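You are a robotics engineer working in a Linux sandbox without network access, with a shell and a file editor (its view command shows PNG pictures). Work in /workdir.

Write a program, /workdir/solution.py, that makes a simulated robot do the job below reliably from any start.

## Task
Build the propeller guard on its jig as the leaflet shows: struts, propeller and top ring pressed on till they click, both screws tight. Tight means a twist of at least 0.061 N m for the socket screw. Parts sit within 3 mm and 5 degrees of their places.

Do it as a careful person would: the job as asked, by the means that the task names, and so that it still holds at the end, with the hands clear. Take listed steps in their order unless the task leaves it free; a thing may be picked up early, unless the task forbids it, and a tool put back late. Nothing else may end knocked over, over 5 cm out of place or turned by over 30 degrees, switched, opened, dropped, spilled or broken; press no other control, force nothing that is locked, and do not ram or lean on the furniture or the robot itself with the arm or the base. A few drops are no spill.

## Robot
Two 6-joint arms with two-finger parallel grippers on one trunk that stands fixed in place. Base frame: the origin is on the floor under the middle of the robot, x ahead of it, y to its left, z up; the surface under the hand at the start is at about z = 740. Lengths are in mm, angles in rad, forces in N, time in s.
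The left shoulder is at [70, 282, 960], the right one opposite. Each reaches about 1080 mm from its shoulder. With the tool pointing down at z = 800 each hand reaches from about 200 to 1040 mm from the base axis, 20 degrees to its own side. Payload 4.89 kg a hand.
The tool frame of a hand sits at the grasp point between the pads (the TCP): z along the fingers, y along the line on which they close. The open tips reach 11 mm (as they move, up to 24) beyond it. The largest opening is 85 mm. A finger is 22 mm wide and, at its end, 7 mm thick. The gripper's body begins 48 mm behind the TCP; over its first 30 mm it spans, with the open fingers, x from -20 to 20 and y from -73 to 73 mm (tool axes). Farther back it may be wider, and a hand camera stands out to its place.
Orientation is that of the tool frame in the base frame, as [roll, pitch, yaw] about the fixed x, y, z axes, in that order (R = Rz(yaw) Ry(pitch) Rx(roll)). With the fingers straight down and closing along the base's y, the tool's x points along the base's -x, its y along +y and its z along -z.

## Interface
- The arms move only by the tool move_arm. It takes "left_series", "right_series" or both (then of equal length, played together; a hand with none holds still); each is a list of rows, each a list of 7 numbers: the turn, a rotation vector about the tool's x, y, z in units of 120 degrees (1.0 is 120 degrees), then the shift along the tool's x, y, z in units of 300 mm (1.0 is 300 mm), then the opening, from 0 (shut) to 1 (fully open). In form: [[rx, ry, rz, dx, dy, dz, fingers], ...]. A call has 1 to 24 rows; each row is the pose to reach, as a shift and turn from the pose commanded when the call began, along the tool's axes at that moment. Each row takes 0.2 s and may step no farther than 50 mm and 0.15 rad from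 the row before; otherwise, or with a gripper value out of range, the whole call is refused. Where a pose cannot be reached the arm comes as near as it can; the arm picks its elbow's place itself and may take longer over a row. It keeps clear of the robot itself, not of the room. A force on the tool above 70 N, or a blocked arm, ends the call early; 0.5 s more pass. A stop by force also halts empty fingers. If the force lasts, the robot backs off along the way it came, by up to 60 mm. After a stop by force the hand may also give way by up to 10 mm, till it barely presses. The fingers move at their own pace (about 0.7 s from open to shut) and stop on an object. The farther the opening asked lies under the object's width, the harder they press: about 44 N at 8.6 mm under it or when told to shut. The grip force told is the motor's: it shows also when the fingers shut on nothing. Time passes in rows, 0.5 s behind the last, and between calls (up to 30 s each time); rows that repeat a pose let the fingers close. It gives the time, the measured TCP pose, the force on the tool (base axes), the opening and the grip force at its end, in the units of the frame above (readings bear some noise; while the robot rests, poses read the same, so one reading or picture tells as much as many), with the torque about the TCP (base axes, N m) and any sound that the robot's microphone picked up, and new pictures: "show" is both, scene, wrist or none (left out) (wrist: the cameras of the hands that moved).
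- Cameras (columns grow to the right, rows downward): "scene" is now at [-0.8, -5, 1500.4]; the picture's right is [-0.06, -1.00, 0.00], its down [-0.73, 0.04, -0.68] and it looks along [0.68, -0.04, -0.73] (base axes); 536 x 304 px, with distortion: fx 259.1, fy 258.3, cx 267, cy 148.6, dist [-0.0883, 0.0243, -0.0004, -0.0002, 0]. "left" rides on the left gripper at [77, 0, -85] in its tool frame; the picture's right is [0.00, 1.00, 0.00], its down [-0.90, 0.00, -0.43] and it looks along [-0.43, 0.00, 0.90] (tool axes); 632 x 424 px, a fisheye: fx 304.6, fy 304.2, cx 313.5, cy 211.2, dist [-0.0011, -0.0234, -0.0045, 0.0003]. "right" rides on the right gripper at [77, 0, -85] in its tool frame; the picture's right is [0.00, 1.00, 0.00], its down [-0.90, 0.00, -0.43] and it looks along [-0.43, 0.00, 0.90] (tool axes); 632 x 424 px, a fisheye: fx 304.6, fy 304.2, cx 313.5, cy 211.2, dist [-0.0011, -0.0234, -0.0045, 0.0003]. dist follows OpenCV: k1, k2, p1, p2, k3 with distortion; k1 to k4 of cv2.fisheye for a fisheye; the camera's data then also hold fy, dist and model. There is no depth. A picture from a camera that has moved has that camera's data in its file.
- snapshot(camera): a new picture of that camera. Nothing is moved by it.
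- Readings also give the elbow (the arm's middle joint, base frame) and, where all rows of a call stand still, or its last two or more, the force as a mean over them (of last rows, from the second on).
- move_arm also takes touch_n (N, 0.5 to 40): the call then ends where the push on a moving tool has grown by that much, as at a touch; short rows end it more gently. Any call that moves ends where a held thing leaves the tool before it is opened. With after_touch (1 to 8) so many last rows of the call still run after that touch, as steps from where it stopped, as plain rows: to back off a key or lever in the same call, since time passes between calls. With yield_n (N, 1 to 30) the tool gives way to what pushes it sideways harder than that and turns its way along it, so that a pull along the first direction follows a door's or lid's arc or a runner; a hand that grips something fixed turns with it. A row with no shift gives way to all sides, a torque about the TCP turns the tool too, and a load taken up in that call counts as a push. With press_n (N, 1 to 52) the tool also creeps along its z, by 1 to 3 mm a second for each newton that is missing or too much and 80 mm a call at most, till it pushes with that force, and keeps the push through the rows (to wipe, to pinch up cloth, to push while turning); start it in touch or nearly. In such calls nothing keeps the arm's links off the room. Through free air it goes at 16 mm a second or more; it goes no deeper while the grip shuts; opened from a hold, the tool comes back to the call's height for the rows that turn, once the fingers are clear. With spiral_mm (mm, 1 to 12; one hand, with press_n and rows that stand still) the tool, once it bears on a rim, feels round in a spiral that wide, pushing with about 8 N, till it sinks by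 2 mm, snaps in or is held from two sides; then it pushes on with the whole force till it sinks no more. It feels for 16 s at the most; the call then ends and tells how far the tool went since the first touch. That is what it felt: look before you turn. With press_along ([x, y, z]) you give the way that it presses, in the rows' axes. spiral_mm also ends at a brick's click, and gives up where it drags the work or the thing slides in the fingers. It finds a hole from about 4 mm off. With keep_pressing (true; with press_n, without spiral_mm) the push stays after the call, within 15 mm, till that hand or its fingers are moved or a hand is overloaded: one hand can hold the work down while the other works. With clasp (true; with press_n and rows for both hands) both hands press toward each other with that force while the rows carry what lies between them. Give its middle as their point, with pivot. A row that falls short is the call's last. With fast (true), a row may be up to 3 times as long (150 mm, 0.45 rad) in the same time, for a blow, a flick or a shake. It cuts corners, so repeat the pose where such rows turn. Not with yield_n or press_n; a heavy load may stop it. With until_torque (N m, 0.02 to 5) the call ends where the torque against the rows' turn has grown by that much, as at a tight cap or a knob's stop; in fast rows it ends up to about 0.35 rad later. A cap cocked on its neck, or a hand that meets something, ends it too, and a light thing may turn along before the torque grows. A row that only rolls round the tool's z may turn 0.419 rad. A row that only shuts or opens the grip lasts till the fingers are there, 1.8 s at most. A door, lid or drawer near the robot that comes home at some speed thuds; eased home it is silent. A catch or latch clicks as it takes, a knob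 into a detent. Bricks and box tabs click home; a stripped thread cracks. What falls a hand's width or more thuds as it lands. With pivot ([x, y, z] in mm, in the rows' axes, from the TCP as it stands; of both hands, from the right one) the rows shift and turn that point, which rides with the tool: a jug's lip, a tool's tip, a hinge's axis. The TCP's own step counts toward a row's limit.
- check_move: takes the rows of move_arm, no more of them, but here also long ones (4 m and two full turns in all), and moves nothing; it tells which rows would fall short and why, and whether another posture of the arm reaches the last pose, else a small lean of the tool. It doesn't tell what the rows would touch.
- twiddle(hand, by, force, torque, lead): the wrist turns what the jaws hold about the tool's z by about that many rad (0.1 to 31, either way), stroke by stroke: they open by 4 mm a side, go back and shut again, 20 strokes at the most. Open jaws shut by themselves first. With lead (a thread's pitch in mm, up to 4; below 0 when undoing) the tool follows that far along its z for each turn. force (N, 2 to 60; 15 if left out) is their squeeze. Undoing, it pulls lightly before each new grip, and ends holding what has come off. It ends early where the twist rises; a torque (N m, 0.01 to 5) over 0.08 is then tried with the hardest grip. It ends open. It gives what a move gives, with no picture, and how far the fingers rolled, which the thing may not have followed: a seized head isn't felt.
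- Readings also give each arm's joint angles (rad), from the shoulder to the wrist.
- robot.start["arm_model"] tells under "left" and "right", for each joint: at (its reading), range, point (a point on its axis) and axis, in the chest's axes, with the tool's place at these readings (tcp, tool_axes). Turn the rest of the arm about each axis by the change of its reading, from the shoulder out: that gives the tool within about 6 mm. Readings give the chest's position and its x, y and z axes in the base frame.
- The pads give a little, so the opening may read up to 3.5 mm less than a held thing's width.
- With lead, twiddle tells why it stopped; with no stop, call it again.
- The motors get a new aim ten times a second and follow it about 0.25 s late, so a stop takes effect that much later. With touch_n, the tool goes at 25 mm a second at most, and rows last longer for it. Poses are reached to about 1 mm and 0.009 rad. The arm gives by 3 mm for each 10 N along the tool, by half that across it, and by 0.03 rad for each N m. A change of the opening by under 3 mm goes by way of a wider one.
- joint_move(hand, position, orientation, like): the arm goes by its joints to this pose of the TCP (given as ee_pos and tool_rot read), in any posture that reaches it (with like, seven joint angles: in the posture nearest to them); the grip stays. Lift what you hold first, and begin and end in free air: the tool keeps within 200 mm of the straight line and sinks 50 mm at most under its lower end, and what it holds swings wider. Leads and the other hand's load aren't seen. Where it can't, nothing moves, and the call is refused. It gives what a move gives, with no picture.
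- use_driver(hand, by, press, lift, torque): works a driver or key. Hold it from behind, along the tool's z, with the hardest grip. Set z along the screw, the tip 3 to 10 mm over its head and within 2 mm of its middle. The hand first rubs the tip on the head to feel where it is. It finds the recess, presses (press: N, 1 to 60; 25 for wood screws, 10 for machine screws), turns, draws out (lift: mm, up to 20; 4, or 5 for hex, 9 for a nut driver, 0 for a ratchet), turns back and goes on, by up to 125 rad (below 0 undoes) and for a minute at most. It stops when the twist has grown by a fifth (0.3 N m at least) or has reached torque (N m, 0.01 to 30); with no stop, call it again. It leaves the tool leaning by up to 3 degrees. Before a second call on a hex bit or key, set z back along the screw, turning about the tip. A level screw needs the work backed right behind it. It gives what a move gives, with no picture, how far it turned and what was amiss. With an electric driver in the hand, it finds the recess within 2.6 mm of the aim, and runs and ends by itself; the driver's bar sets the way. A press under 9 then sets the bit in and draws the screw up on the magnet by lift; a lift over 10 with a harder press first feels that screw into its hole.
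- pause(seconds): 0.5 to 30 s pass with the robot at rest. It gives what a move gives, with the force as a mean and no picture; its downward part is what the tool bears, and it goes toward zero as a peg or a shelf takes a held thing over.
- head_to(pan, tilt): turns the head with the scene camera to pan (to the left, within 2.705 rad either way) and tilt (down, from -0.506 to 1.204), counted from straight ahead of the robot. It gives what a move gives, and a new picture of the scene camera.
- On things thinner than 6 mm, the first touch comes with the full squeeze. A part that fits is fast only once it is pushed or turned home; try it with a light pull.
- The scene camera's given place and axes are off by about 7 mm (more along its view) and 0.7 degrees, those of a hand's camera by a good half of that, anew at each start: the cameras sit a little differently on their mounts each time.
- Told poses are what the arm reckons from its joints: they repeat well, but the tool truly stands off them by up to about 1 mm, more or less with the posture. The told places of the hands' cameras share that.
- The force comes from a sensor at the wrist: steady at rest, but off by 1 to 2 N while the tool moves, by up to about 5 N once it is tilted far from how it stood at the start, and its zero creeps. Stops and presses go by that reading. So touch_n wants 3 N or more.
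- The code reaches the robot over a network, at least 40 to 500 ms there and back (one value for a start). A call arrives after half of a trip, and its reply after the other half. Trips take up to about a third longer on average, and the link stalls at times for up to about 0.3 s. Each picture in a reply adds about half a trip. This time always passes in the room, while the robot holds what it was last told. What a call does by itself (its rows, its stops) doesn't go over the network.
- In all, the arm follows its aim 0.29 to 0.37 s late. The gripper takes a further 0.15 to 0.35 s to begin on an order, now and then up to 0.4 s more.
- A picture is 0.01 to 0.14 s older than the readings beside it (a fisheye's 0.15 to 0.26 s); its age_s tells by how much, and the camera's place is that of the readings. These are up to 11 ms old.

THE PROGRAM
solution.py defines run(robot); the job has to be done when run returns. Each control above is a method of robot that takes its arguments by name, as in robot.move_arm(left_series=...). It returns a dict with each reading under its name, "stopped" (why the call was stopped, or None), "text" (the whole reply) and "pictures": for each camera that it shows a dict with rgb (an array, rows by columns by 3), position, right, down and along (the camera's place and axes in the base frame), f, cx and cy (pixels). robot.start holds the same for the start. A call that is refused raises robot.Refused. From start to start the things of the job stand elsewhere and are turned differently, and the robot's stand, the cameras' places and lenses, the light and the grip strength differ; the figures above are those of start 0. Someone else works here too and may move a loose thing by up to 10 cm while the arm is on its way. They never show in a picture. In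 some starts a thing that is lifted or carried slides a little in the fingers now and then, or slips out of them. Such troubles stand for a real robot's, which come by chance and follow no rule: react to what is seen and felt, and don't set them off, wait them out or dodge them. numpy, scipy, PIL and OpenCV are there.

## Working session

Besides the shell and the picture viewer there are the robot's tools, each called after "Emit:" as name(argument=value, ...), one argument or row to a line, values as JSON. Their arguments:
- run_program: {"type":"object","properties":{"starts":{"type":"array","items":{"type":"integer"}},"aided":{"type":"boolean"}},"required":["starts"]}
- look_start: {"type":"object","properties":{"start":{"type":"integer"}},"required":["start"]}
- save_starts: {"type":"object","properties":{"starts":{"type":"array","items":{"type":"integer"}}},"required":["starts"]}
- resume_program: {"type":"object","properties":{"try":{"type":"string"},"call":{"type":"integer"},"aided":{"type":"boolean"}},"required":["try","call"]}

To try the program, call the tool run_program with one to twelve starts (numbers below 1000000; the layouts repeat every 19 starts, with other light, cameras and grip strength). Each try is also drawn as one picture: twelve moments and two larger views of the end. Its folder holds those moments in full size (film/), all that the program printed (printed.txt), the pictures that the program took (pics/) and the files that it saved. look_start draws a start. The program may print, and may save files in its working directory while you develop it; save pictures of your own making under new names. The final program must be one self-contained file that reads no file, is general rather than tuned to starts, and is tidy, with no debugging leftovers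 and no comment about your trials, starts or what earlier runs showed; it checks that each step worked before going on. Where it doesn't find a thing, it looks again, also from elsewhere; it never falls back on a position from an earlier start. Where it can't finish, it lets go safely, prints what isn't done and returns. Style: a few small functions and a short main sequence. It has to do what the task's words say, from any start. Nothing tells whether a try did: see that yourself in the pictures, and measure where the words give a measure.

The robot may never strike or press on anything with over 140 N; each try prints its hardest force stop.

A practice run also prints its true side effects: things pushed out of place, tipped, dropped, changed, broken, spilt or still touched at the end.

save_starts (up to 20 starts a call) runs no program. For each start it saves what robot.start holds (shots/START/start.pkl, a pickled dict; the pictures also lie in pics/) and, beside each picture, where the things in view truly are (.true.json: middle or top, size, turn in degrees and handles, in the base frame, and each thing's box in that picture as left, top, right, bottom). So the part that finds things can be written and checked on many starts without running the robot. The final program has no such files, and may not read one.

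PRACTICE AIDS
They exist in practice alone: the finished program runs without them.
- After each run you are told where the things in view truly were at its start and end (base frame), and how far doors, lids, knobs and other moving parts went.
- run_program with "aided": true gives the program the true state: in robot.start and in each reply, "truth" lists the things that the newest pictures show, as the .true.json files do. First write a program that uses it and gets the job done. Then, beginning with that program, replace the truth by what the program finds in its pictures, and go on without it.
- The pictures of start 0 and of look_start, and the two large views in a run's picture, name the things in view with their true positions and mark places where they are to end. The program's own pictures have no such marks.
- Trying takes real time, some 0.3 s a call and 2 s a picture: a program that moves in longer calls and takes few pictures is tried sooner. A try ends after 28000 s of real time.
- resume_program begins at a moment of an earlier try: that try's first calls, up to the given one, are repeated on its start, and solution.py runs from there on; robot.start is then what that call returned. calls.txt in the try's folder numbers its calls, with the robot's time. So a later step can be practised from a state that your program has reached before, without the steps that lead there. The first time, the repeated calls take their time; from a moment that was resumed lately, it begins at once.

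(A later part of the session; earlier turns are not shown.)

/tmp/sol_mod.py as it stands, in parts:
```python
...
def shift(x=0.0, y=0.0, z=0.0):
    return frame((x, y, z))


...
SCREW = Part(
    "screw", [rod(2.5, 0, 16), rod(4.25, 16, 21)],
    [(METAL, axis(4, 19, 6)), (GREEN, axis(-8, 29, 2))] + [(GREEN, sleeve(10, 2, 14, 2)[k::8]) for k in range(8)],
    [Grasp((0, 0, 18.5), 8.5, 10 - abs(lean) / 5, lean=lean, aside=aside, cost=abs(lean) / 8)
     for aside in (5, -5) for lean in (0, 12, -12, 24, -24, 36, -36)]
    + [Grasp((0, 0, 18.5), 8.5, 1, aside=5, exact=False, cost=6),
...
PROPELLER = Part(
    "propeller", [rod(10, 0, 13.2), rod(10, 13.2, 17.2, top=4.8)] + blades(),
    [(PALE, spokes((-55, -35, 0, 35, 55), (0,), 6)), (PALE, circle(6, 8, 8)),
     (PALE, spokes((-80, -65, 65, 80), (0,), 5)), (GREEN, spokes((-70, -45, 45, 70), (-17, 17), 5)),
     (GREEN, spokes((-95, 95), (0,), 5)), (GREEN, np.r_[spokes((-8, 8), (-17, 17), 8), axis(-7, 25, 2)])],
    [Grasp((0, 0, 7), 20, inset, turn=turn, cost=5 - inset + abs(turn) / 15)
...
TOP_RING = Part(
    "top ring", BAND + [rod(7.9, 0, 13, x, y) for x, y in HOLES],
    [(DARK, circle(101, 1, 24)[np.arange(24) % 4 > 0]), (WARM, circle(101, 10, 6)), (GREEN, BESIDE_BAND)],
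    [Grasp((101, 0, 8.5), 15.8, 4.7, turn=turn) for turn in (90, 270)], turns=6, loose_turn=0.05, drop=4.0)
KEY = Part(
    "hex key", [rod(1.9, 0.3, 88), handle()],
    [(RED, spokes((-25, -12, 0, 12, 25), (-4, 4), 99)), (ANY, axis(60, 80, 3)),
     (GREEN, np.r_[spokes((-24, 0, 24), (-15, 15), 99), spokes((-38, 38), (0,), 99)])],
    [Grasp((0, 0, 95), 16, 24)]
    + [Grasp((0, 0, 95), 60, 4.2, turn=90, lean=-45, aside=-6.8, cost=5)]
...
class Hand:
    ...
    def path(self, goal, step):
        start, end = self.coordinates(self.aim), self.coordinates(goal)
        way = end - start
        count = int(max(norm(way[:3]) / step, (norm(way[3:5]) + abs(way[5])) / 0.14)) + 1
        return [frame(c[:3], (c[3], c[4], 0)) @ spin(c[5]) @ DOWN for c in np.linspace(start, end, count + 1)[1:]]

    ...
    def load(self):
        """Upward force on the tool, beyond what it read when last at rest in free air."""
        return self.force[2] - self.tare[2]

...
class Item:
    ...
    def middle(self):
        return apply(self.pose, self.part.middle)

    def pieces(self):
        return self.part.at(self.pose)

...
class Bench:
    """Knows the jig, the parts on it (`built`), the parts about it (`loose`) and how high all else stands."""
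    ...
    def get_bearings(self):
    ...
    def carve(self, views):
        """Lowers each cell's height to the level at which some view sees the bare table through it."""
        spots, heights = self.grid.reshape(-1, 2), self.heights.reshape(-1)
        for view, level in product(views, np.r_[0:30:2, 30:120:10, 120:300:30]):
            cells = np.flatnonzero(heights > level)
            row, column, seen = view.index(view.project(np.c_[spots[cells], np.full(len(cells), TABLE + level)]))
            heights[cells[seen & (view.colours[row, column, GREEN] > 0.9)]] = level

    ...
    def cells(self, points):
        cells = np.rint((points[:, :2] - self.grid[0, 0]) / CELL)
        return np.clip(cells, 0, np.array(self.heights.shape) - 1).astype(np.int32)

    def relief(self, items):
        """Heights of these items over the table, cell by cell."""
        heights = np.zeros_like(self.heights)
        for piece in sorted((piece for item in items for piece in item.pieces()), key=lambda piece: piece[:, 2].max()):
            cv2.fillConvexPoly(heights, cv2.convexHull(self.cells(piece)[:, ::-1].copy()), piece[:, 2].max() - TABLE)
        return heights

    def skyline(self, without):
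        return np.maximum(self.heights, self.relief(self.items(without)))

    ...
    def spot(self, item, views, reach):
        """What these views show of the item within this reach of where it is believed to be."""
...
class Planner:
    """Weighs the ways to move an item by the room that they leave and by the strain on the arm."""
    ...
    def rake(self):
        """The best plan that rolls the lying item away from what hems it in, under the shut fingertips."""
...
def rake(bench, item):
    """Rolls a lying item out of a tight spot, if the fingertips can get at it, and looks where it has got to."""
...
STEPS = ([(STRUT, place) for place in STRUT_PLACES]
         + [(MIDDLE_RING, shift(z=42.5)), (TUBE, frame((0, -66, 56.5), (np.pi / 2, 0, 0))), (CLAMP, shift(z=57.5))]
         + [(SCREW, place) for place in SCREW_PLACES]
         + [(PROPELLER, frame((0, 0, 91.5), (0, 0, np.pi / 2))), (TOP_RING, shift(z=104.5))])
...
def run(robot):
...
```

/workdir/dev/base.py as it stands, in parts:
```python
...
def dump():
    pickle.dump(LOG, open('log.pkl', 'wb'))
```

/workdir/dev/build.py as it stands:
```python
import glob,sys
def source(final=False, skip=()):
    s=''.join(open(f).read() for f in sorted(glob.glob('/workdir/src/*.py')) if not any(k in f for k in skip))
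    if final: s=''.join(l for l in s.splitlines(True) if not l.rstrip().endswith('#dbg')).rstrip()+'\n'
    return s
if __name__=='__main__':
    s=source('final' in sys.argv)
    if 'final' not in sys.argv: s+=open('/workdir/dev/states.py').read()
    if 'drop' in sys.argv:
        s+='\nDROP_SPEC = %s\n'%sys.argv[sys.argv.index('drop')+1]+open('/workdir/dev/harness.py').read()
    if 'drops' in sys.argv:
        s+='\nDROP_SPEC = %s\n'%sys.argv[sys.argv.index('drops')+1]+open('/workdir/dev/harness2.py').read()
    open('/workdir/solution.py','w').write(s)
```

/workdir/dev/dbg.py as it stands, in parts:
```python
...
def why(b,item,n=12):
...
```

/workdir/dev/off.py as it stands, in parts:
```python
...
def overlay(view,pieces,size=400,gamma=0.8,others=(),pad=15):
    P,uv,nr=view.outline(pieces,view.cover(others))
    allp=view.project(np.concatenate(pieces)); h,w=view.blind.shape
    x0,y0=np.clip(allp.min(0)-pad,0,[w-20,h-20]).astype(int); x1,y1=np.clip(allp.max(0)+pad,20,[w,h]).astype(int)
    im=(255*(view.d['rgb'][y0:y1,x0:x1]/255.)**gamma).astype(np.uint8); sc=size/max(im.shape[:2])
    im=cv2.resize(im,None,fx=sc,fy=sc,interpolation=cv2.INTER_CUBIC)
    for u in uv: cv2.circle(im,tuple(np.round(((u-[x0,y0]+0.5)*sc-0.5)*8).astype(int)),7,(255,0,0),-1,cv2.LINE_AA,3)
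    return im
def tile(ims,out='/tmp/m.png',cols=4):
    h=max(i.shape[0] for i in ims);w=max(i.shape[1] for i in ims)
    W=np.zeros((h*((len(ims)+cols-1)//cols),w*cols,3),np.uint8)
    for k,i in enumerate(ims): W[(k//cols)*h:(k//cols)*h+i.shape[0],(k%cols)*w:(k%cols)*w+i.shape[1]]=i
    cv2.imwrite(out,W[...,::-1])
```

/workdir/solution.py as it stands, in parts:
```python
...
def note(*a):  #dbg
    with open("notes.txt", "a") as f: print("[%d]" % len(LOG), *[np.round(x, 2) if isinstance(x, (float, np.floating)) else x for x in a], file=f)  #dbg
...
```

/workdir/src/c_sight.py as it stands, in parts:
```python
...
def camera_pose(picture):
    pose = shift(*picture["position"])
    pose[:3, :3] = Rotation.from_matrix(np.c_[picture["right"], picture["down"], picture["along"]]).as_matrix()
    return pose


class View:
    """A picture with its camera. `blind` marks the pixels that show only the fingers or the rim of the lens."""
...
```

```bash
cd /workdir/dev; python build.py final; cd ..; awk 'length>120' solution.py; grep -c "dbg\|note(" solution.py; python -c "import solution"; cp solution.py dev/final_b.py
```

```text
0
```

Emit:
run_program(
  starts=[1046,1047,1051,1054,1059,1060],
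)

```text
start 1046: the program ran to its end; ended at 1356 s after 518 calls; force stops 0; side effects: none; picture: runs/050_start1046/film.png
truly, at the start (base frame, mm): spoked middle ring middle [719.0, 375.0, 751.0], turned 72.0 degrees; carbon arm tube middle [537.0, 70.0, 760.0], turned -90.0 degrees; motor clamp middle [532.0, -90.0, 761.0], turned 148.0 degrees; guard strut middle [543.0, 458.0, 802.0], turned -90.0 degrees; guard strut middle [543.0, 412.0, 802.0], turned -90.0 degrees; guard strut middle [543.0, 367.0, 802.0], turned -90.0 degrees; guard strut middle [543.0, 322.0, 802.0], turned -90.0 degrees; guard strut middle [543.0, 277.0, 802.0], turned -90.0 degrees; guard strut middle [543.0, 232.0, 802.0], turned -90.0 degrees; socket screw middle [756.0, 183.0, 750.0], turned 48.0 degrees; white propeller middle [576.0, -294.0, 748.0], turned 74.0 degrees; top guard ring middle [708.0, -313.0, 747.0], turned -116.0 degrees; lower guard ring middle [713.0, 50.0, 754.0], turned -90.0 degrees; red hex key middle [835.0, -122.0, 797.0], turned -90.0 degrees
truly, at the end (base frame, mm): spoked middle ring middle [713.0, 50.0, 802.0], turned -90.0 degrees; carbon arm tube middle [713.0, -15.0, 805.0], turned -90.0 degrees; motor clamp middle [713.0, 50.0, 827.0], turned 90.0 degrees; guard strut middle [663.0, 137.0, 807.0], turned -124.0 degrees; guard strut middle [764.0, 138.0, 807.0], turned -120.0 degrees; guard strut middle [612.0, 50.0, 807.0], turned -125.0 degrees; guard strut middle [814.0, 50.0, 807.0], turned -116.0 degrees; guard strut middle [663.0, -37.0, 807.0], turned -121.0 degrees; guard strut middle [764.0, -37.0, 807.0], turned -122.0 degrees; socket screw middle [684.0, 50.0, 812.0], turned 51.0 degrees; socket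 screw middle [742.0, 50.0, 812.0], turned -42.0 degrees; white propeller middle [713.0, 50.0, 848.0], turned 90.0 degrees; top guard ring middle [713.0, 50.0, 859.0], turned -90.0 degrees

start 1047: the program ran to its end; ended at 1631 s after 580 calls; force stops 0; side effects: guard low was pushed out of place; picture: runs/050_start1047/film.png
truly, at the start (base frame, mm): spoked middle ring middle [623.0, 216.0, 751.0], turned 77.0 degrees; carbon arm tube middle [438.0, -130.0, 760.0], turned -90.0 degrees; motor clamp middle [573.0, -344.0, 761.0], turned -99.0 degrees; guard strut middle [443.0, 258.0, 802.0], turned -90.0 degrees; guard strut middle [443.0, 213.0, 802.0], turned -90.0 degrees; guard strut middle [443.0, 168.0, 802.0], turned -90.0 degrees; guard strut middle [443.0, 123.0, 802.0], turned -90.0 degrees; guard strut middle [443.0, 78.0, 802.0], turned -90.0 degrees; guard strut middle [443.0, 33.0, 802.0], turned -90.0 degrees; socket screw middle [671.0, -286.0, 750.0], turned -57.0 degrees; socket screw middle [521.0, 12.0, 750.0], turned -16.0 degrees; white propeller middle [386.0, -328.0, 748.0], turned -85.0 degrees; top guard ring middle [641.0, -538.0, 747.0], turned -177.0 degrees; red hex key middle [735.0, -322.0, 797.0], turned -90.0 degrees; leaflet middle [890.0, -156.0, 873.0], turned -92.0 degrees; lower guard ring middle [613.0, -150.0, 754.0], turned -90.0 degrees
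truly, at the end (base frame, mm): spoked middle ring middle [529.0, -352.0, 798.0], turned -97.0 degrees; carbon arm tube middle [520.0, -418.0, 799.0], turned -97.0 degrees; motor clamp middle [528.0, -352.0, 823.0], turned -97.0 degrees; guard strut middle [490.0, -258.0, 806.0], turned -121.0 degrees; guard strut middle [590.0, -271.0, 807.0], turned -132.0 degrees; guard strut middle [429.0, -339.0, 802.0], turned -110.0 degrees; guard strut middle [629.0, -364.0, 804.0], turned -132.0 degrees; guard strut middle [468.0, -432.0, 799.0], turned -139.0 degrees; guard strut middle [568.0, -444.0, 800.0], turned -137.0 degrees; socket screw middle [557.0, -356.0, 812.0], turned -29.0 degrees; socket screw middle [541.0, -30.0, 743.0], turned 21.0 degrees; white propeller middle [386.0, -328.0, 748.0], turned -85.0 degrees; top guard ring middle [641.0, -538.0, 747.0], turned -177.0 degrees; lower guard ring middle [530.0, -349.0, 750.0], turned -97.0 degrees; red hex key middle [735.0, -322.0, 797.0], turned -90.0 degrees
Trying again: stopped in row 4 (right hand): the held thing left the tool; the commanded pose is now the measured one
Trying again: the motor clamp is not where it was
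Giving up, as no middle ring can be found and taken. Not done: fit the screw, tighten the screw, tighten the screw, put the key back, fit the propeller, fit the top ring, press the top ring on

start 1051: the program ran to its end; ended at 1407 s after 554 calls; force stops 0; side effects: none; picture: runs/050_start1051/film.png
truly, at the start (base frame, mm): spoked middle ring middle [722.0, 312.0, 751.0], turned 177.0 degrees; carbon arm tube middle [487.0, -30.0, 760.0], turned -90.0 degrees; motor clamp middle [478.0, -236.0, 761.0], turned -176.0 degrees; guard strut middle [493.0, 358.0, 802.0], turned -90.0 degrees; guard strut middle [493.0, 313.0, 802.0], turned -90.0 degrees; guard strut middle [493.0, 268.0, 802.0], turned -90.0 degrees; guard strut middle [493.0, 223.0, 802.0], turned -90.0 degrees; guard strut middle [493.0, 178.0, 802.0], turned -90.0 degrees; guard strut middle [493.0, 133.0, 802.0], turned -90.0 degrees; socket screw middle [641.0, 128.0, 750.0], turned -25.0 degrees; socket screw middle [691.0, -209.0, 750.0], turned 133.0 degrees; white propeller middle [692.0, -369.0, 748.0], turned -126.0 degrees; top guard ring middle [640.0, -367.0, 747.0], turned -93.0 degrees; lower guard ring middle [663.0, -50.0, 754.0], turned -90.0 degrees; red hex key middle [785.0, -222.0, 797.0], turned -90.0 degrees
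truly, at the end (base frame, mm): spoked middle ring middle [663.0, -49.0, 802.0], turned -90.0 degrees; carbon arm tube middle [663.0, -115.0, 805.0], turned -90.0 degrees; motor clamp middle [663.0, -49.0, 827.0], turned -90.0 degrees; guard strut middle [613.0, 38.0, 807.0], turned -123.0 degrees; guard strut middle [714.0, 38.0, 807.0], turned -117.0 degrees; guard strut middle [562.0, -49.0, 807.0], turned -121.0 degrees; guard strut middle [764.0, -49.0, 807.0], turned -121.0 degrees; guard strut middle [613.0, -137.0, 807.0], turned -152.0 degrees; guard strut middle [714.0, -137.0, 807.0], turned -120.0 degrees; socket screw middle [634.0, -49.0, 812.0], turned -70.0 degrees; socket screw middle [692.0, -49.0, 812.0], turned 127.0 degrees; white propeller middle [663.0, -49.0, 848.0], turned -90.0 degrees; top guard ring middle [663.0, -49.0, 859.0], turned -90.0 degrees

start 1054: the program ran to its end; ended at 1569 s after 550 calls; force stops 0; side effects: none; picture: runs/050_start1054/film.png
truly, at the start (base frame, mm): spoked middle ring middle [673.0, 339.0, 751.0], turned -8.0 degrees; carbon arm tube middle [487.0, 20.0, 760.0], turned -90.0 degrees; motor clamp middle [480.0, -144.0, 761.0], turned 154.0 degrees; guard strut middle [493.0, 408.0, 802.0], turned -90.0 degrees; guard strut middle [493.0, 362.0, 802.0], turned -90.0 degrees; guard strut middle [493.0, 317.0, 802.0], turned -90.0 degrees; guard strut middle [493.0, 272.0, 802.0], turned -90.0 degrees; guard strut middle [493.0, 227.0, 802.0], turned -90.0 degrees; guard strut middle [493.0, 182.0, 802.0], turned -90.0 degrees; socket screw middle [633.0, 182.0, 750.0], turned -70.0 degrees; socket screw middle [638.0, -166.0, 750.0], turned 64.0 degrees; white propeller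 middle [614.0, -378.0, 749.0], turned 22.0 degrees; top guard ring middle [669.0, -346.0, 747.0], turned -94.0 degrees; lower guard ring middle [663.0, 0.0, 754.0], turned -90.0 degrees; red hex key middle [785.0, -172.0, 797.0], turned -90.0 degrees; leaflet middle [923.0, -46.0, 873.0], turned -87.0 degrees
truly, at the end (base frame, mm): spoked middle ring middle [663.0, 1.0, 802.0], turned -90.0 degrees; carbon arm tube middle [663.0, -65.0, 805.0], turned -90.0 degrees; motor clamp middle [663.0, 1.0, 827.0], turned 90.0 degrees; guard strut middle [613.0, 88.0, 807.0], turned -126.0 degrees; guard strut middle [714.0, 88.0, 807.0], turned -125.0 degrees; guard strut middle [562.0, 0.0, 807.0], turned -119.0 degrees; guard strut middle [764.0, 0.0, 807.0], turned -120.0 degrees; guard strut middle [613.0, -87.0, 807.0], turned -125.0 degrees; guard strut middle [714.0, -87.0, 807.0], turned -138.0 degrees; white propeller middle [663.0, 1.0, 848.0], turned 90.0 degrees; top guard ring middle [663.0, 0.0, 859.0], turned -90.0 degrees
Trying again: the screw is not where it was

start 1059: the program ran to its end; ended at 1380 s after 509 calls; force stops 0; side effects: none; picture: runs/050_start1059/film.png
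truly, at the start (base frame, mm): spoked middle ring middle [809.0, 385.0, 751.0], turned -74.0 degrees; carbon arm tube middle [587.0, 20.0, 760.0], turned -90.0 degrees; motor clamp middle [595.0, -151.0, 761.0], turned -98.0 degrees; guard strut middle [593.0, 408.0, 802.0], turned -90.0 degrees; guard strut middle [593.0, 362.0, 802.0], turned -90.0 degrees; guard strut middle [593.0, 317.0, 802.0], turned -90.0 degrees; guard strut middle [593.0, 272.0, 802.0], turned -90.0 degrees; guard strut middle [593.0, 227.0, 802.0], turned -90.0 degrees; guard strut middle [593.0, 182.0, 802.0], turned -90.0 degrees; socket screw middle [810.0, 226.0, 750.0], turned 73.0 degrees; socket screw middle [913.0, -64.0, 750.0], turned 37.0 degrees; white propeller middle [743.0, -259.0, 749.0], turned 27.0 degrees; top guard ring middle [735.0, -329.0, 747.0], turned -103.0 degrees; lower guard ring middle [763.0, 0.0, 754.0], turned -90.0 degrees; red hex key middle [885.0, -172.0, 797.0], turned -90.0 degrees
truly, at the end (base frame, mm): spoked middle ring middle [763.0, 1.0, 802.0], turned -90.0 degrees; carbon arm tube middle [763.0, -66.0, 805.0], turned -90.0 degrees; motor clamp middle [763.0, 0.0, 827.0], turned -90.0 degrees; guard strut middle [712.0, 88.0, 807.0], turned -115.0 degrees; guard strut middle [813.0, 88.0, 807.0], turned -116.0 degrees; guard strut middle [662.0, 0.0, 807.0], turned -109.0 degrees; guard strut middle [864.0, 0.0, 807.0], turned -116.0 degrees; guard strut middle [712.0, -87.0, 807.0], turned -112.0 degrees; guard strut middle [813.0, -87.0, 807.0], turned -111.0 degrees; socket screw middle [734.0, 1.0, 812.0], turned 43.0 degrees; socket screw middle [792.0, 1.0, 812.0], turned 36.0 degrees; white propeller middle [763.0, 0.0, 848.0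], turned 90.0 degrees; top guard ring middle [763.0, 0.0, 859.0], turned -90.0 degrees

start 1060: the program ran to its end; ended at 1390 s after 522 calls; force stops 0; side effects: none; picture: runs/050_start1060/film.png
truly, at the start (base frame, mm): spoked middle ring middle [661.0, 158.0, 751.0], turned 92.0 degrees; carbon arm tube middle [460.0, -89.0, 750.0], turned -90.0 degrees; motor clamp middle [475.0, -363.0, 761.0], turned -178.0 degrees; guard strut middle [493.0, 258.0, 802.0], turned -90.0 degrees; guard strut middle [493.0, 212.0, 802.0], turned -90.0 degrees; guard strut middle [493.0, 167.0, 802.0], turned -90.0 degrees; guard strut middle [493.0, 122.0, 802.0], turned -90.0 degrees; guard strut middle [493.0, 77.0, 802.0], turned -90.0 degrees; guard strut middle [493.0, 32.0, 802.0], turned -90.0 degrees; socket screw middle [539.0, -5.0, 750.0], turned -175.0 degrees; socket screw middle [732.0, -6.0, 750.0], turned 76.0 degrees; white propeller middle [602.0, -411.0, 748.0], turned 47.0 degrees; top guard ring middle [714.0, -505.0, 747.0], turned 0.0 degrees; red hex key middle [785.0, -322.0, 797.0], turned -90.0 degrees; lower guard ring middle [663.0, -150.0, 754.0], turned -90.0 degrees
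truly, at the end (base frame, mm): spoked middle ring middle [663.0, -149.0, 802.0], turned -90.0 degrees; carbon arm tube middle [663.0, -215.0, 805.0], turned -90.0 degrees; motor clamp middle [663.0, -149.0, 827.0], turned -90.0 degrees; guard strut middle [612.0, -62.0, 807.0], turned -121.0 degrees; guard strut middle [713.0, -62.0, 807.0], turned -121.0 degrees; guard strut middle [562.0, -150.0, 807.0], turned -117.0 degrees; guard strut middle [764.0, -150.0, 807.0], turned -126.0 degrees; guard strut middle [612.0, -237.0, 807.0], turned -131.0 degrees; guard strut middle [713.0, -237.0, 807.0], turned -115.0 degrees; socket screw middle [692.0, -149.0, 812.0], turned 150.0 degrees; socket screw middle [634.0, -149.0, 812.0], turned -157.0 degrees; white propeller middle [663.0, -149.0, 848.0], turned 90.0 degrees; top guard ring middle [663.0, -150.0, 859.0], turned 30.0 degrees
```

View /workdir/runs/050_start1047/film.png

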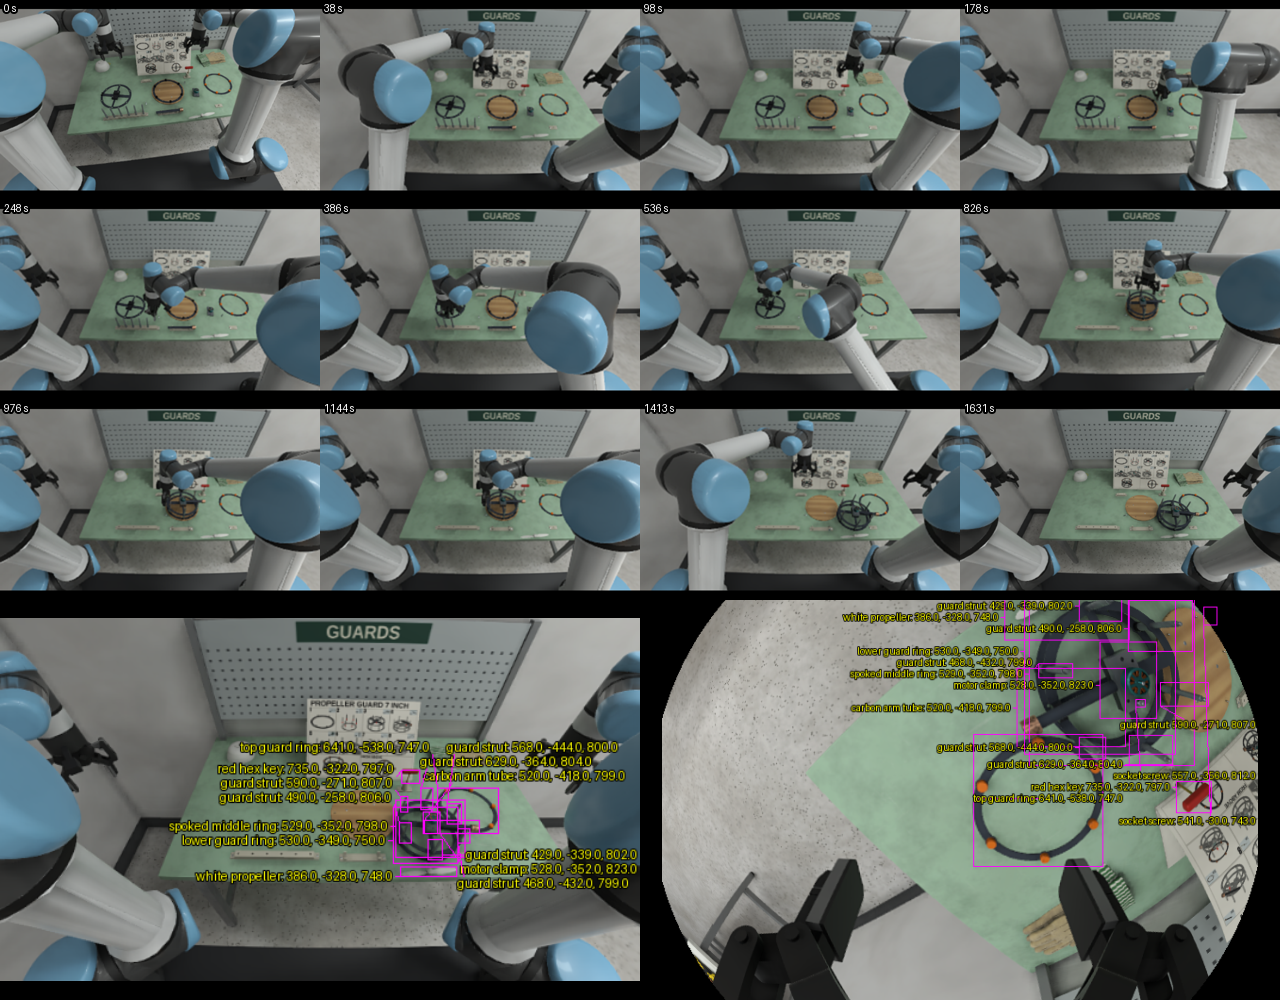

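```bash
cd /workdir/runs/050_start1047/pics; python - <<'E'
import json,glob
for f in sorted(glob.glob('*.json')):
    d=json.load(open(f)); n=int(f[:3])
    if n>300 or n<70: print(f[:-5],[round(x) for x in d['position']],end=' | ')
E
cat /workdir/dev/data.py /workdir/dev/t8.py /workdir/dev/pics.py
```

```text
000_left [572, 167, 1125] | 000_right [622, -320, 1088] | 000_scene [-7, -11, 1492] | 006_scene [-1, 0, 1500] | 010_left [647, -225, 1016] | 011_left [528, -167, 1025] | 013_left [528, -145, 985] | 014_left [686, -98, 996] | 016_left [696, -115, 1025] | 021_left [567, -20, 1085] | 022_left [388, -41, 1086] | 024_left [278, 70, 1086] | 025_left [278, 220, 1086] | 027_left [407, 310, 1085] | 028_left [567, 280, 1086] | 030_left [537, 130, 1086] | 031_left [687, 70, 1085] | 039_right [687, -173, 1015] | 040_right [565, -225, 1025] | 042_right [549, -212, 985] | 043_right [616, -61, 994] | 045_right [636, -63, 1026] | 049_right [566, -278, 1084] | 050_right [386, -259, 1085] | 052_right [277, -369, 1085] | 053_right [276, -520, 1085] | 055_right [407, -610, 1086] | 056_right [567, -580, 1085] | 057_right [537, -429, 1084] | 059_right [687, -369, 1085] | 063_right [623, -346, 994] | 064_right [624, -225, 994] | 068_right [600, -285, 882] | 301_right [558, -161, 990] | 304_right [518, -398, 994] | 305_right [532, -278, 994] | 308_right [510, -388, 902] | 319_right [559, -202, 947] | 327_right [581, -218, 990] | 328_right [553, -102, 990] | 332_right [471, -459, 994] | 333_right [504, -343, 994] | 336_right [471, -378, 882] | 347_right [570, -149, 969] | 355_right [582, -100, 990] | 356_right [610, -217, 990] | 359_right [511, -64, 994] | 360_right [449, 39, 994] | 364_right [451, -28, 882] | 376_right [553, -219, 998] | 377_right [523, -102, 998] | 380_right [626, -84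, 1020] | 382_right [652, -184, 1020] | 385_right [609, -219, 990] | 386_right [582, -101, 990] | 389_right [525, -104, 994] | 390_right [472, 4, 994] | 397_left [565, -20, 1084] | 398_left [388, -39, 1085] | 399_left [278, 71, 1086] | 400_left [277, 221, 1086] | 401_left [407, 311, 1086] | 402_left [567, 281, 1086] | 403_left [537, 130, 1086] | 404_left [687, 70, 1085] | 409_right [567, -279, 1084] | 410_right [387, -260, 1085] | 411_right [277, -368, 1085] | 412_right [277, -519, 1085] | 413_right [407, -610, 1085] | 414_right [567, -580, 1085] | 416_right [537, -430, 1086] | 417_right [687, -370, 1085] | 420_right [582, -218, 998] | 421_right [554, -101, 998] | 424_right [657, -85, 1020] | 426_right [680, -186, 1020] | 430_right [526, -105, 994] | 431_right [472, 2, 994] | 434_right [470, -270, 994] | 435_right [449, -152, 994] | 438_right [553, -142, 1016] | 440_right [572, -244, 1016] | 448_left [597, 10, 1086] | 449_left [417, -10, 1085] | 450_left [307, 100, 1085] | 451_left [306, 250, 1086] | 452_left [437, 340, 1085] | 453_left [597, 311, 1085] | 454_left [567, 160, 1085] | 455_left [717, 101, 1085] | 460_right [596, -308, 1084] | 461_right [416, -289, 1085] | 462_right [306, -399, 1086] | 463_right [307, -549, 1085] | 464_right [437, -639, 1084] | 465_right [596, -609, 1084] | 467_right [567, -459, 1085] | 468_right [717, -400, 1085] | 471_right [581, -219, 999] | 472_right [554, -102, 999] | 475_right [657, -85, 1020] | 477_right [681, -186, 1021] | 481_right [526, -106, 994] | 482_right [472, 3, 994] | 485_right [485, -170, 994] | 486_right [440, -58, 994] | 489_right [541, -26, 1016] | 491_right [580, -122, 1015] | 495_right [571, -149, 947] | 514_right [498, -408, 999] | 515_right [516, -289, 999] | 518_right [617, -312, 1020] | 520_right [602, -413, 1021]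 | 524_right [537, -149, 968] | 531_right [581, -218, 1012] | 532_right [553, -102, 1013] | 535_right [656, -86, 1035] | 537_right [680, -187, 1034] | 539_right [574, -280, 990] | 540_right [558, -160, 990] | 542_right [537, -225, 990] | 543_right [622, -139, 990] | 546_right [552, -102, 990] | 547_right [580, -219, 990] | 549_right [538, -167, 990] | 550_right [613, -72, 990] | 554_right [580, -218, 1038] | 555_right [554, -101, 1038] | 558_right [656, -84, 1060] | 560_right [680, -186, 1060] | 567_left [567, -20, 1085] | 569_left [387, -40, 1085] | 570_left [277, 70, 1086] | 571_left [277, 220, 1086] | 572_left [407, 310, 1086] | 573_left [567, 280, 1086] | 574_left [537, 130, 1085] | 575_left [686, 71, 1085] | 580_right [566, -278, 1085] | 581_right [386, -259, 1084] | 582_right [277, -368, 1085] | 583_right [276, -519, 1085] | 584_right [407, -609, 1085] | 585_right [566, -579, 1085] | 586_right [536, -429, 1084] | 587_right [686, -369, 1085] | 590_right [580, -219, 1039] | 591_right [552, -102, 1039] | 595_right [657, -86, 1061] | 597_right [681, -186, 1060] | 604_left [596, 10, 1085] | 605_left [417, -10, 1085] | 606_left [307, 100, 1086] | 607_left [307, 250, 1086] | 608_left [437, 340, 1085] | 609_left [597, 310, 1085] | 610_left [566, 160, 1085] | 611_left [716, 100, 1085] | 616_right [596, -309, 1085] | 617_right [417, -290, 1085] | 618_right [306, -399, 1085] | 619_right [306, -549, 1086] | 620_right [436, -639, 1085] | 622_right [596, -609, 1086] | 623_right [567, -459, 1086] | 624_right [717, -399, 1085] | 627_right [581, -219, 1038] | 628_right [553, -102, 1038] | 631_right [657, -86, 1060] | 633_right [681, -186, 1061] | from off import *
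import glob,time
NAMES={'spoked middle ring':MIDDLE_RING,'carbon arm tube':TUBE,'motor clamp':CLAMP,'guard strut':STRUT,'socket screw':SCREW,'white propeller':PROPELLER,'top guard ring':TOP_RING,'red hex key':KEY,'lower guard ring':LOWER_RING}
def dataset(path):
    L=load(path); tr={}
    for d in L:
        for t in d['truth']:
            if t['name'] in NAMES: tr[(t['name'],tuple(t['centre']))]=t
    mounts={d['side']:d['mount'] for d in L}
    views=[mkview(d,mounts[d['side']]) for d in L]
    jig=[t['centre'] for t in tr.values() if 'lower' in t['name']][0]
    return views,np.array(jig[:2]),list(tr.values())
SETS=[p for p in sorted(glob.glob('/workdir/runs/02[01]_*/log.pkl')) if 'start31' not in p]
def err(part,pose,truth):
    c=apply(pose,part.middle)
    return min([norm(c-t['centre']) for t in truth if NAMES.get(t['name']) is part] or [999])
"""replays Bench.spot from bench.pkl: python t8.py run [max] [index...]"""
from data import *
import sol_mod as S, os, sys
os.chdir('/tmp')
P={p.name:p for p in [*KIT,LOWER_RING]}
def restore(d):
    b=Bench.__new__(Bench); b.hands=[]
    for n in ('left','right'):
        h=Hand.__new__(Hand); h.name=n; h.side=1 if n=='left' else -1; h.shoulder=np.array([60.,420*h.side,960]); h.parked=True; b.hands.append(h)
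    b.jig=d['jig']; b.heights=d['heights'].astype(np.float32); b.table=d['table']
    b.grid=d['grid0']+2.0*np.indices(b.heights.shape).transpose(1,2,0)
    b.loose=[Item(P[n],p,l) for n,p,l,_ in d['loose']]; b.built=[Item(P[n],p,l) for n,p,l,_ in d['built']]
    return b,[i for i,r in zip(b.loose,d['loose']) if r[3]][0]
if __name__=='__main__':
    S.note=lambda *a: a[0]!='cradle' and print(*[np.round(x,2) if isinstance(x,(float,np.floating)) else x for x in a]); S.log_bench=lambda *a:None; S.log_fit=lambda *a:None
    run=sys.argv[1]; L=load(f'/workdir/runs/{run}/log.pkl'); want=[int(a) for a in sys.argv[2:]]; ims=[]
    for d in load(f'/workdir/runs/{run}/bench.pkl'):
        if want and d['views'][-1]+1 not in want: continue
        b,item=restore(d); vs=[mkview(L[k]) for k in d['views']]; t=time.time()
        print('==',d['views'][-1]+1,item.part.name,item.middle().round(),d['reach']); f=b.spot(item,vs,d['reach'])
        if f:
            T=min((t for v in vs for t in v.d['truth'] if NAMES.get(t['name']) is item.part),key=lambda t:norm(f.middle()-t['centre']),default=None)
            print('   true',T and (T['centre'],T['tilt']),'t %.1f'%(time.time()-t)); ims+=[overlay(v,f.pieces(),250) for v in vs[:4:2]]
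            item.pose,item.lost=f.pose,False; b.carve(vs); p=Planner(b,item).aside(); print('   aside',p and (round(p.cost,1),p.grasp.point,p.grasp.lean))
    if ims: tile(ims[:24],cols=6)
import sys
from off import *
run=sys.argv[1]; L=load(f'/workdir/runs/{run}/log.pkl'); ks=[int(a) for a in sys.argv[2:] if a.isdigit()]
F=load(f'/workdir/runs/{run}/fits.pkl') if 'fits' in sys.argv or 'crop' in sys.argv else []
PARTS={p.name:p for p in [*KIT,LOWER_RING]}
ims=[]
for k in ks:
    d=L[k]; im=d['rgb'].copy(); v=mkview(d)
    fs=[f for f in F if k in f[3]]
    if 'crop' in sys.argv:
        ims+=[overlay(v,PARTS[f[1]].at(f[2]),420) for f in fs if f[0] not in ('anchor','identify')]; continue
    for f in fs:
        for u in v.outline(PARTS[f[1]].at(f[2]),v.cover([]))[1]: cv2.circle(im,tuple(np.round(u).astype(int)),0,(255,0,0),-1)
    cv2.putText(im,str(k),(5,20),0,0.7,(255,255,0),2); ims.append(im)
tile(ims,cols=2 if 'crop' not in sys.argv else 3)
```

```bash
cd /workdir/runs/050_start1047/pics; python /workdir/dev/mont.py 364_right.png 376_right.png 389_right.png 390_right.png 495_right.png 514_right.png -c 3 -s 0.8; cat /workdir/src/g_plan.py
```

```text
# ---------------------------------------------------------------- choosing a grasp

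@cache
def hand_points(grasp):
    """Points that fill the gripper, its camera and the wrist, in the tool frame."""
    boxes = hand_boxes(grasp.width, grasp.opening) + [
        box(60, 98, -22, 22, -122, -78), box(-55, -20, -25, 25, -127, -80), box(20, 60, -22, 22, -122, -90),
        box(-30, 30, -37, 37, -160, -90), box(-40, 40, -40, 40, -290, -160)]
    lattices = [[np.linspace(a, b, int((b - a) / pitch) + 2) for a, b in zip(corners.min(0), corners.max(0))]
                for corners in boxes for pitch in [4 if corners[:, 2].max() > -10 else 9]]
    return np.concatenate([np.stack(np.meshgrid(*axes), 3).reshape(-1, 3) for axes in lattices])


@dataclass
class Plan:
    """The item, counted as turned by `turn` about its axis, is taken with the tool at `pick` and goes to `target`."""
    cost: float
    hand: Hand
    grasp: Grasp
    turn: float
    pick: np.ndarray
    target: np.ndarray = None


class Planner:
    """Weighs the ways to move an item by the room that they leave and by the strain on the arm."""

    def __init__(self, bench, item, coming=()):
        self.bench, self.item, self.skyline = bench, item, np.maximum(bench.skyline(item), bench.relief(coming))
        solid = np.float32(self.skyline > 0)
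        self.margins = [(cost, TABLE + 1 + cv2.dilate(self.skyline + solid * margin / 3, disc(margin)))
                        for cost, margin in ((0, 10), (1, 6), (2.5, 4), (5, 2))]

    def cost(self, hand, grasp, tool, most_lean=0.95):
        lean = tilt_of(tool @ DOWN)
        if lean > most_lean or not (hand.reaches(tool) and hand.reaches(raised(tool, LOW))):
            return np.inf
        points, (_, stretch, twist) = apply(tool, hand_points(grasp)), hand.posture(raised(tool, LOW))
        cells = tuple(self.bench.cells(points).T)
        room = next((cost for cost, heights in self.margins if (points[:, 2] > heights[cells]).all()), np.inf)
        return room + 3 * lean + max(stretch - 770, 0) / 15 + 0.05 * twist ** 2

    def ways(self, hand, grasp, pose):
        """The possible ways to hold the part at this pose, as (cost, turn about its axis, twist of the wrist)."""
        turns = np.arange(self.item.part.turns) * 2 * np.pi / self.item.part.turns
        tools = [pose @ spin(turn) @ grasp.tool for turn in turns]
        costs = [self.cost(hand, grasp, tool) for tool in tools]
        return [(cost, turn, hand.posture(tool)[2]) for cost, turn, tool in zip(costs, turns, tools) if cost < np.inf]

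    def direct(self, target, pose=None):
        """The best plan that brings the item straight to the target, from its own pose or this one, if there is any."""
        plans, pose = [], self.item.pose if pose is None else pose
        for hand, grasp in product(self.bench.hands, self.item.part.grasps):
            picks = self.ways(hand, grasp, pose) if grasp.exact else []
            places = self.ways(hand, grasp, shift(z=self.item.part.drop - 1) @ target) if picks else []
            if places:
                cost, start, end = min((a + b + 0.15 * abs(first - last), start, end)
                                       for (a, start, first), (b, end, last) in product(picks, places))
                plans.append(Plan(cost + grasp.cost + hand.parked, hand, grasp, start, pose @ spin(start) @ grasp.tool,
                                  target @ spin(end)))
        return min(plans, key=lambda plan: plan.cost, default=None)

    def free_spots(self, side):
        """Spots on the table, well apart, in the order of how roomy and how handy they are."""
        bench, jig = self.bench, self.bench.jig[:2, 3]
        free = (self.skyline == 0) & (bench.table > 0) & (bench.radii() > 160)
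        room = cv2.distanceTransform(np.pad(np.uint8(free), 1), cv2.DIST_L2, 5)[1:-1, 1:-1].ravel() * CELL
        spots, wanted = bench.grid.reshape(-1, 2), max(self.item.part.radius + 20, 55)
        costs = norm(spots - jig - (-60, 200 * side), axis=1) + 10 * np.maximum(wanted - room, 0)
        for _ in range(14):
            spot = spots[costs.argmin()]
            costs[norm(spots - spot, axis=1) < 70] = np.inf
            yield spot

    def resting_place(self, hold, target):
        """A level pose for the held item on a free spot of the table, turned so that it can go on to the target."""
        hand, part, choices, height = hold.hand, self.item.part, [], 3
        rests = [rest @ spin(2 * np.pi * k / part.turns) for rest in part.rests[:1] + part.fallen
                 for k in range(part.turns) if part.span(shift(z=TABLE) @ rest)[0] < 2]
        level = min(rests, key=lambda rest: tilt_of(rest @ hold.grasp.tool @ DOWN) + 0.2 * tilt_of(rest))
        level = level @ hold.grasp.tool @ hold.inside
        if part is PROPELLER and tilt_of(level) > 0.8 or part is CLAMP and hold.grasp.lean > 90:
            roll, height = ((1.3, 0, 0), 55) if part is PROPELLER else ((0, 0.85, 0), 8)  # let go on edge, it tips over
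            level = min((DOWN @ hold.inside @ frame(turn=np.multiply(roll, sign)) for sign in (1, -1)), key=tilt_of)
        level = shift(*-apply(level, part.middle)[:2], -part.span(level)[0]) @ level
        for rank, spot in enumerate(self.free_spots(hand.side)):
            for place in (shift(*spot) @ spin(yaw) @ level for yaw in np.arange(8) * np.pi / 4):
                over = shift(z=height) @ place
                cost = self.cost(hand, hold.grasp, over @ inv(hold.inside), 0.95 + height / 100)
                if cost < np.inf:
                    direct = target is not None and self.direct(target, place)
                    onward = direct or self.aside(place)
                    choices.append((cost + rank / 2 + (onward.cost if onward else 99) + 15 * (direct is None), over))
            if any(cost < 10 + rank for cost, _ in choices):
                break
        if not choices:
            raise Trouble(f"there is no free place for the {part.name}")
        return min(choices, key=lambda choice: choice[0])[1]

    def aside(self, pose=None):
        """The best plan that merely moves the item to a free place, where it can be taken anew."""
        part, pose = self.item.part, self.item.pose if pose is None else pose
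        grasps = part.grasps
        if part is PROPELLER:  # its round hub can be taken from straight above however it lies
            grasps = [grasp for grasp in grasps if tilt_of(pose) < 0.8 or not grasp.exact and abs(grasp.turn) < 45]
            pose = shift(*apply(pose, part.middle)) @ spin(np.arctan2(pose[1, 0], pose[0, 0])) @ shift(*-part.middle)
        plans = [Plan(cost + grasp.cost + hand.parked, hand, grasp, turn, pose @ spin(turn) @ grasp.tool)
                 for hand, grasp in product(self.bench.hands, grasps) for cost, turn, _ in self.ways(hand, grasp, pose)]
        return min(plans, key=lambda plan: plan.cost, default=None)

    def rake(self):
        """The best plan that rolls the lying item away from what hems it in, under the shut fingertips."""
        crowding, plans = gaussian_filter(np.minimum(self.skyline, 60), 12) + 0.01, []
        floor, yaw = max(self.item.part.span(self.item.pose)[0], 0), np.arctan2(*self.item.pose[1::-1, 2])
        for piece, side, hand, grasp in product(self.item.pieces(), (1, -1), self.bench.hands, RAKES):
            heading = shift(*piece.mean(0)[:2], piece[:, 2].max()) @ spin(yaw + side * np.pi / 2)
            track = tuple(self.bench.cells(apply(heading, spokes(range(0, 24, 4), (0,), 0))).T)
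            start, end = (heading @ shift(x) @ grasp.tool for x in (0, 2 * (10 - grasp.aside)))
            cost = self.cost(hand, grasp, start) + self.cost(hand, grasp, end)
            cost += 30 * crowding[track][-1] / crowding[track][0]
            if cost < np.inf and self.skyline[track][2:].max() < floor + 2:
                plans.append(Plan(cost + grasp.cost, hand, grasp, 0, start, end))
        return min(plans, key=lambda plan: plan.cost, default=None)
```

View /tmp/m.png

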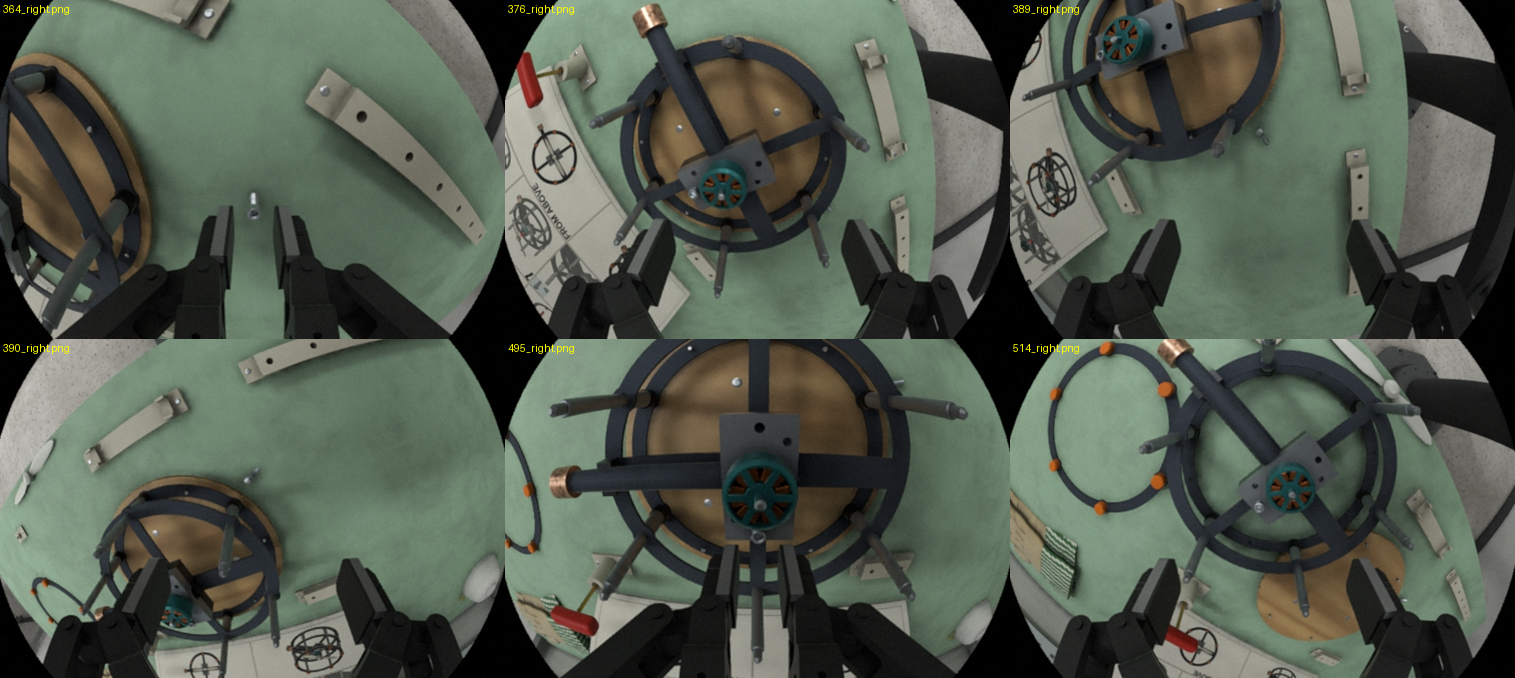

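Emit:
save_starts(
  starts=[1047],
)

```text
shots/1047: start.pkl, pics/000_scene.true.json, pics/000_right.true.json, pics/000_left.true.json
```

```bash
cd /workdir/dev; python build.py; cat > replay.py <<'E'
"""rebuilds a Bench from the pictures of a final-build run (needs save_starts for that start)"""
from dbg import *
import json, pickle
from PIL import Image
class Replay:
    def __init__(s, run):
        s.dir=f'/workdir/runs/{run}/pics/'; n=run.split('start')[1]
        s.start=pickle.load(open(f'/workdir/shots/{n}/start.pkl','rb'))
        s.b=b=Bench(s); s.told={h.name:h.mount for h in b.hands}
        s.queue={h.name:sorted(int(os.path.basename(f)[:-len(h.name)-6]) for f in glob.glob(s.dir+f'*_{h.name}.json'))[1:] for h in b.hands}
        for h in b.hands:
            h.travel=lambda *a:None; h.park=lambda:None
            h.look=lambda goal=None,h=h: s.view(h.name,s.queue[h.name].pop(0))
    def pic(s,name,k):
        d=json.load(open(s.dir+'%03d_%s.json'%(k,name))); d['rgb']=np.array(Image.open(s.dir+'%03d_%s.png'%(k,name)).convert('RGB')); return d
    def head_to(s,**k):
        return {'pictures':{'scene':s.pic('scene',sorted(int(os.path.basename(f)[:3]) for f in glob.glob(s.dir+'*_scene.json'))[1])}}
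    def view(s,name,k,width=85):
        h=[h for h in s.b.hands if h.name==name][0]; d=s.pic(name,k)
        h.pose=camera_pose(d)@inv(s.told[name]); h.width=width; v=View(d,h); v.d=d; return v
def rebuild(run):
    R=Replay(run); R.b.get_bearings(); return R
E
cat > /tmp/x.py <<'E'
from replay import *
R=rebuild('050_start1047'); b=R.b
print(b.jig[:3,3],[(i.part.name,i.middle().round()) for i in b.loose])
b.built+=[Item(p,b.jig@pl) for p,pl in STEPS[:10]]
b.loose=[i for i in b.loose if i.part in (KEY,PROPELLER,TOP_RING)]
item=Item(SCREW,shift(521,12,740),lost=True); b.loose.append(item)
vs=[R.view('right',k) for k in (376,377,380,382)]
f=b.spot(item,vs,130); print(f.middle(),f.pose); item.pose,item.lost=f.pose,False; b.carve(vs)
vs=[R.view('right',k) for k in (389,390)]
f=b.spot(item,vs,20); print(f.middle(),f.pose); item.pose=f.pose; b.carve(vs)
pickle.dump(dict(jig=b.jig, heights=b.heights, table=b.table, grid0=b.grid[0,0], loose=[(i.part.name,i.pose,i.lost,i is item) for i in b.loose], built=[(i.part.name,i.pose,False,False) for i in b.built]),open('/tmp/b1047.pkl','wb'))
why(b,item); print(Planner(b,item).rake())
sk=b.skyline(item); c=b.cells(item.middle()[None])[0]
im=sk[c[0]-50:c[0]+50,c[1]-50:c[1]+50]; im=cv2.applyColorMap(np.uint8(np.clip(np.sqrt(im)*22,0,255)),cv2.COLORMAP_JET)[...,::-1].copy()
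im[b.relief([item])[c[0]-50:c[0]+50,c[1]-50:c[1]+50]>0]=255
tile([cv2.resize(im,None,fx=5,fy=5,interpolation=0)]+[overlay(v,item.pieces(),400,pad=30) for v in vs],cols=3)
E
sleep 20; ls /workdir/shots/1047; python - < /tmp/x.py
```

```text
pics
start.pkl
[ 612.9  -148.39  748.5 ] [('middle ring', array([623., 217., 748.])), ('tube', array([ 437., -129.,  760.])), ('motor clamp', array([ 573., -343.,  761.])), ('hex key', array([ 734., -320.,  796.])), ('propeller', array([ 386., -327.,  749.])), ('top ring', array([ 641., -537.,  746.])), ('strut', array([443.,  33., 802.])), ('strut', array([443.,  78., 802.])), ('strut', array([443., 123., 802.])), ('strut', array([443., 258., 802.])), ('strut', array([443., 168., 802.])), ('strut', array([443., 213., 802.])), ('screw', array([ 671., -285.,  751.])), ('screw', array([520.,  13., 751.]))]
[540.81 -28.52 743.65] [[  0.94  -0.04   0.35 537.17]
 [  0.35   0.1   -0.93 -18.73]
 [  0.     0.99   0.1  742.55]
 [  0.     0.     0.     1.  ]]
[541.53 -29.17 743.65] [[  0.93  -0.04   0.36 537.74]
 [  0.36   0.1   -0.93 -19.44]
 [  0.     0.99   0.1  742.55]
 [  0.     0.     0.     1.  ]]
(0, 0, 18.5) 0.0 84 0 0 left lean 0.00 548 [576.8  -2.5] 2 (array([563., -60., 856.]), array([ 36.,  -9., -90.]))
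(0, 0, 18.5) 0.0 84 0 0 right lean 0.00 508 [538.7  -1.5] 2 (array([563., -60., 856.]), array([ 36.,  -9., -90.]))
(0, 0, 18.5) 0.0 84 15 0 left lean 0.00 547 [576.2  -2.8] 2 (array([562., -60., 856.]), array([ 36.,   0., -90.]))
(0, 0, 18.5) 0.0 84 15 0 right lean 0.00 506 [537.   -1.7] 2 (array([562., -60., 856.]), array([ 36.,   0., -90.]))
(0, 0, 18.5) 0.0 -84 15 0 left lean 0.00 547 [576.2   0.4] 3 (array([562., -61., 854.]), array([-38.,   0., -88.]))
(0, 0, 18.5) 0.0 -84 15 0 right lean 0.00 506 [537.    1.4] 3 (array([562., -61., 854.]), array([-38.,   0., -88.]))
(0, 0, 18.5) 0.0 84 30 0 right lean 0.00 504 [535.2  -2. ] 4 (array([545., -70., 823.]), array([ 28.,  25., -57.]))
(0, 0, 5) 0.0 84 0.0 0.0 left lean 0.00 548 [577.3  -2.5] 4 (array([563., -61., 860.]), array([ 36.,  -9., -94.]))
(0, 0, 5) 0.0 84 0.0 0.0 right lean 0.00 507 [538.6  -1.5] 4 (array([563., -61., 860.]), array([ 36.,  -9., -94.]))
(0, 0, 18.5) 0.0 -84 0 0 left lean 0.00 548 [576.8   0.7] 5 (array([562., -59., 852.]), array([-34.,   8., -86.]))
(0, 0, 18.5) 0.0 -84 0 0 right lean 0.00 508 [538.7   1.7] 5 (array([562., -59., 852.]), array([-34.,   8., -86.]))
(0, 0, 18.5) 0.0 -84 30 0 left lean 0.00 547 [576.1   0.1] 5 (array([549., -68., 829.]), array([-30., -22., -63.]))
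None
```

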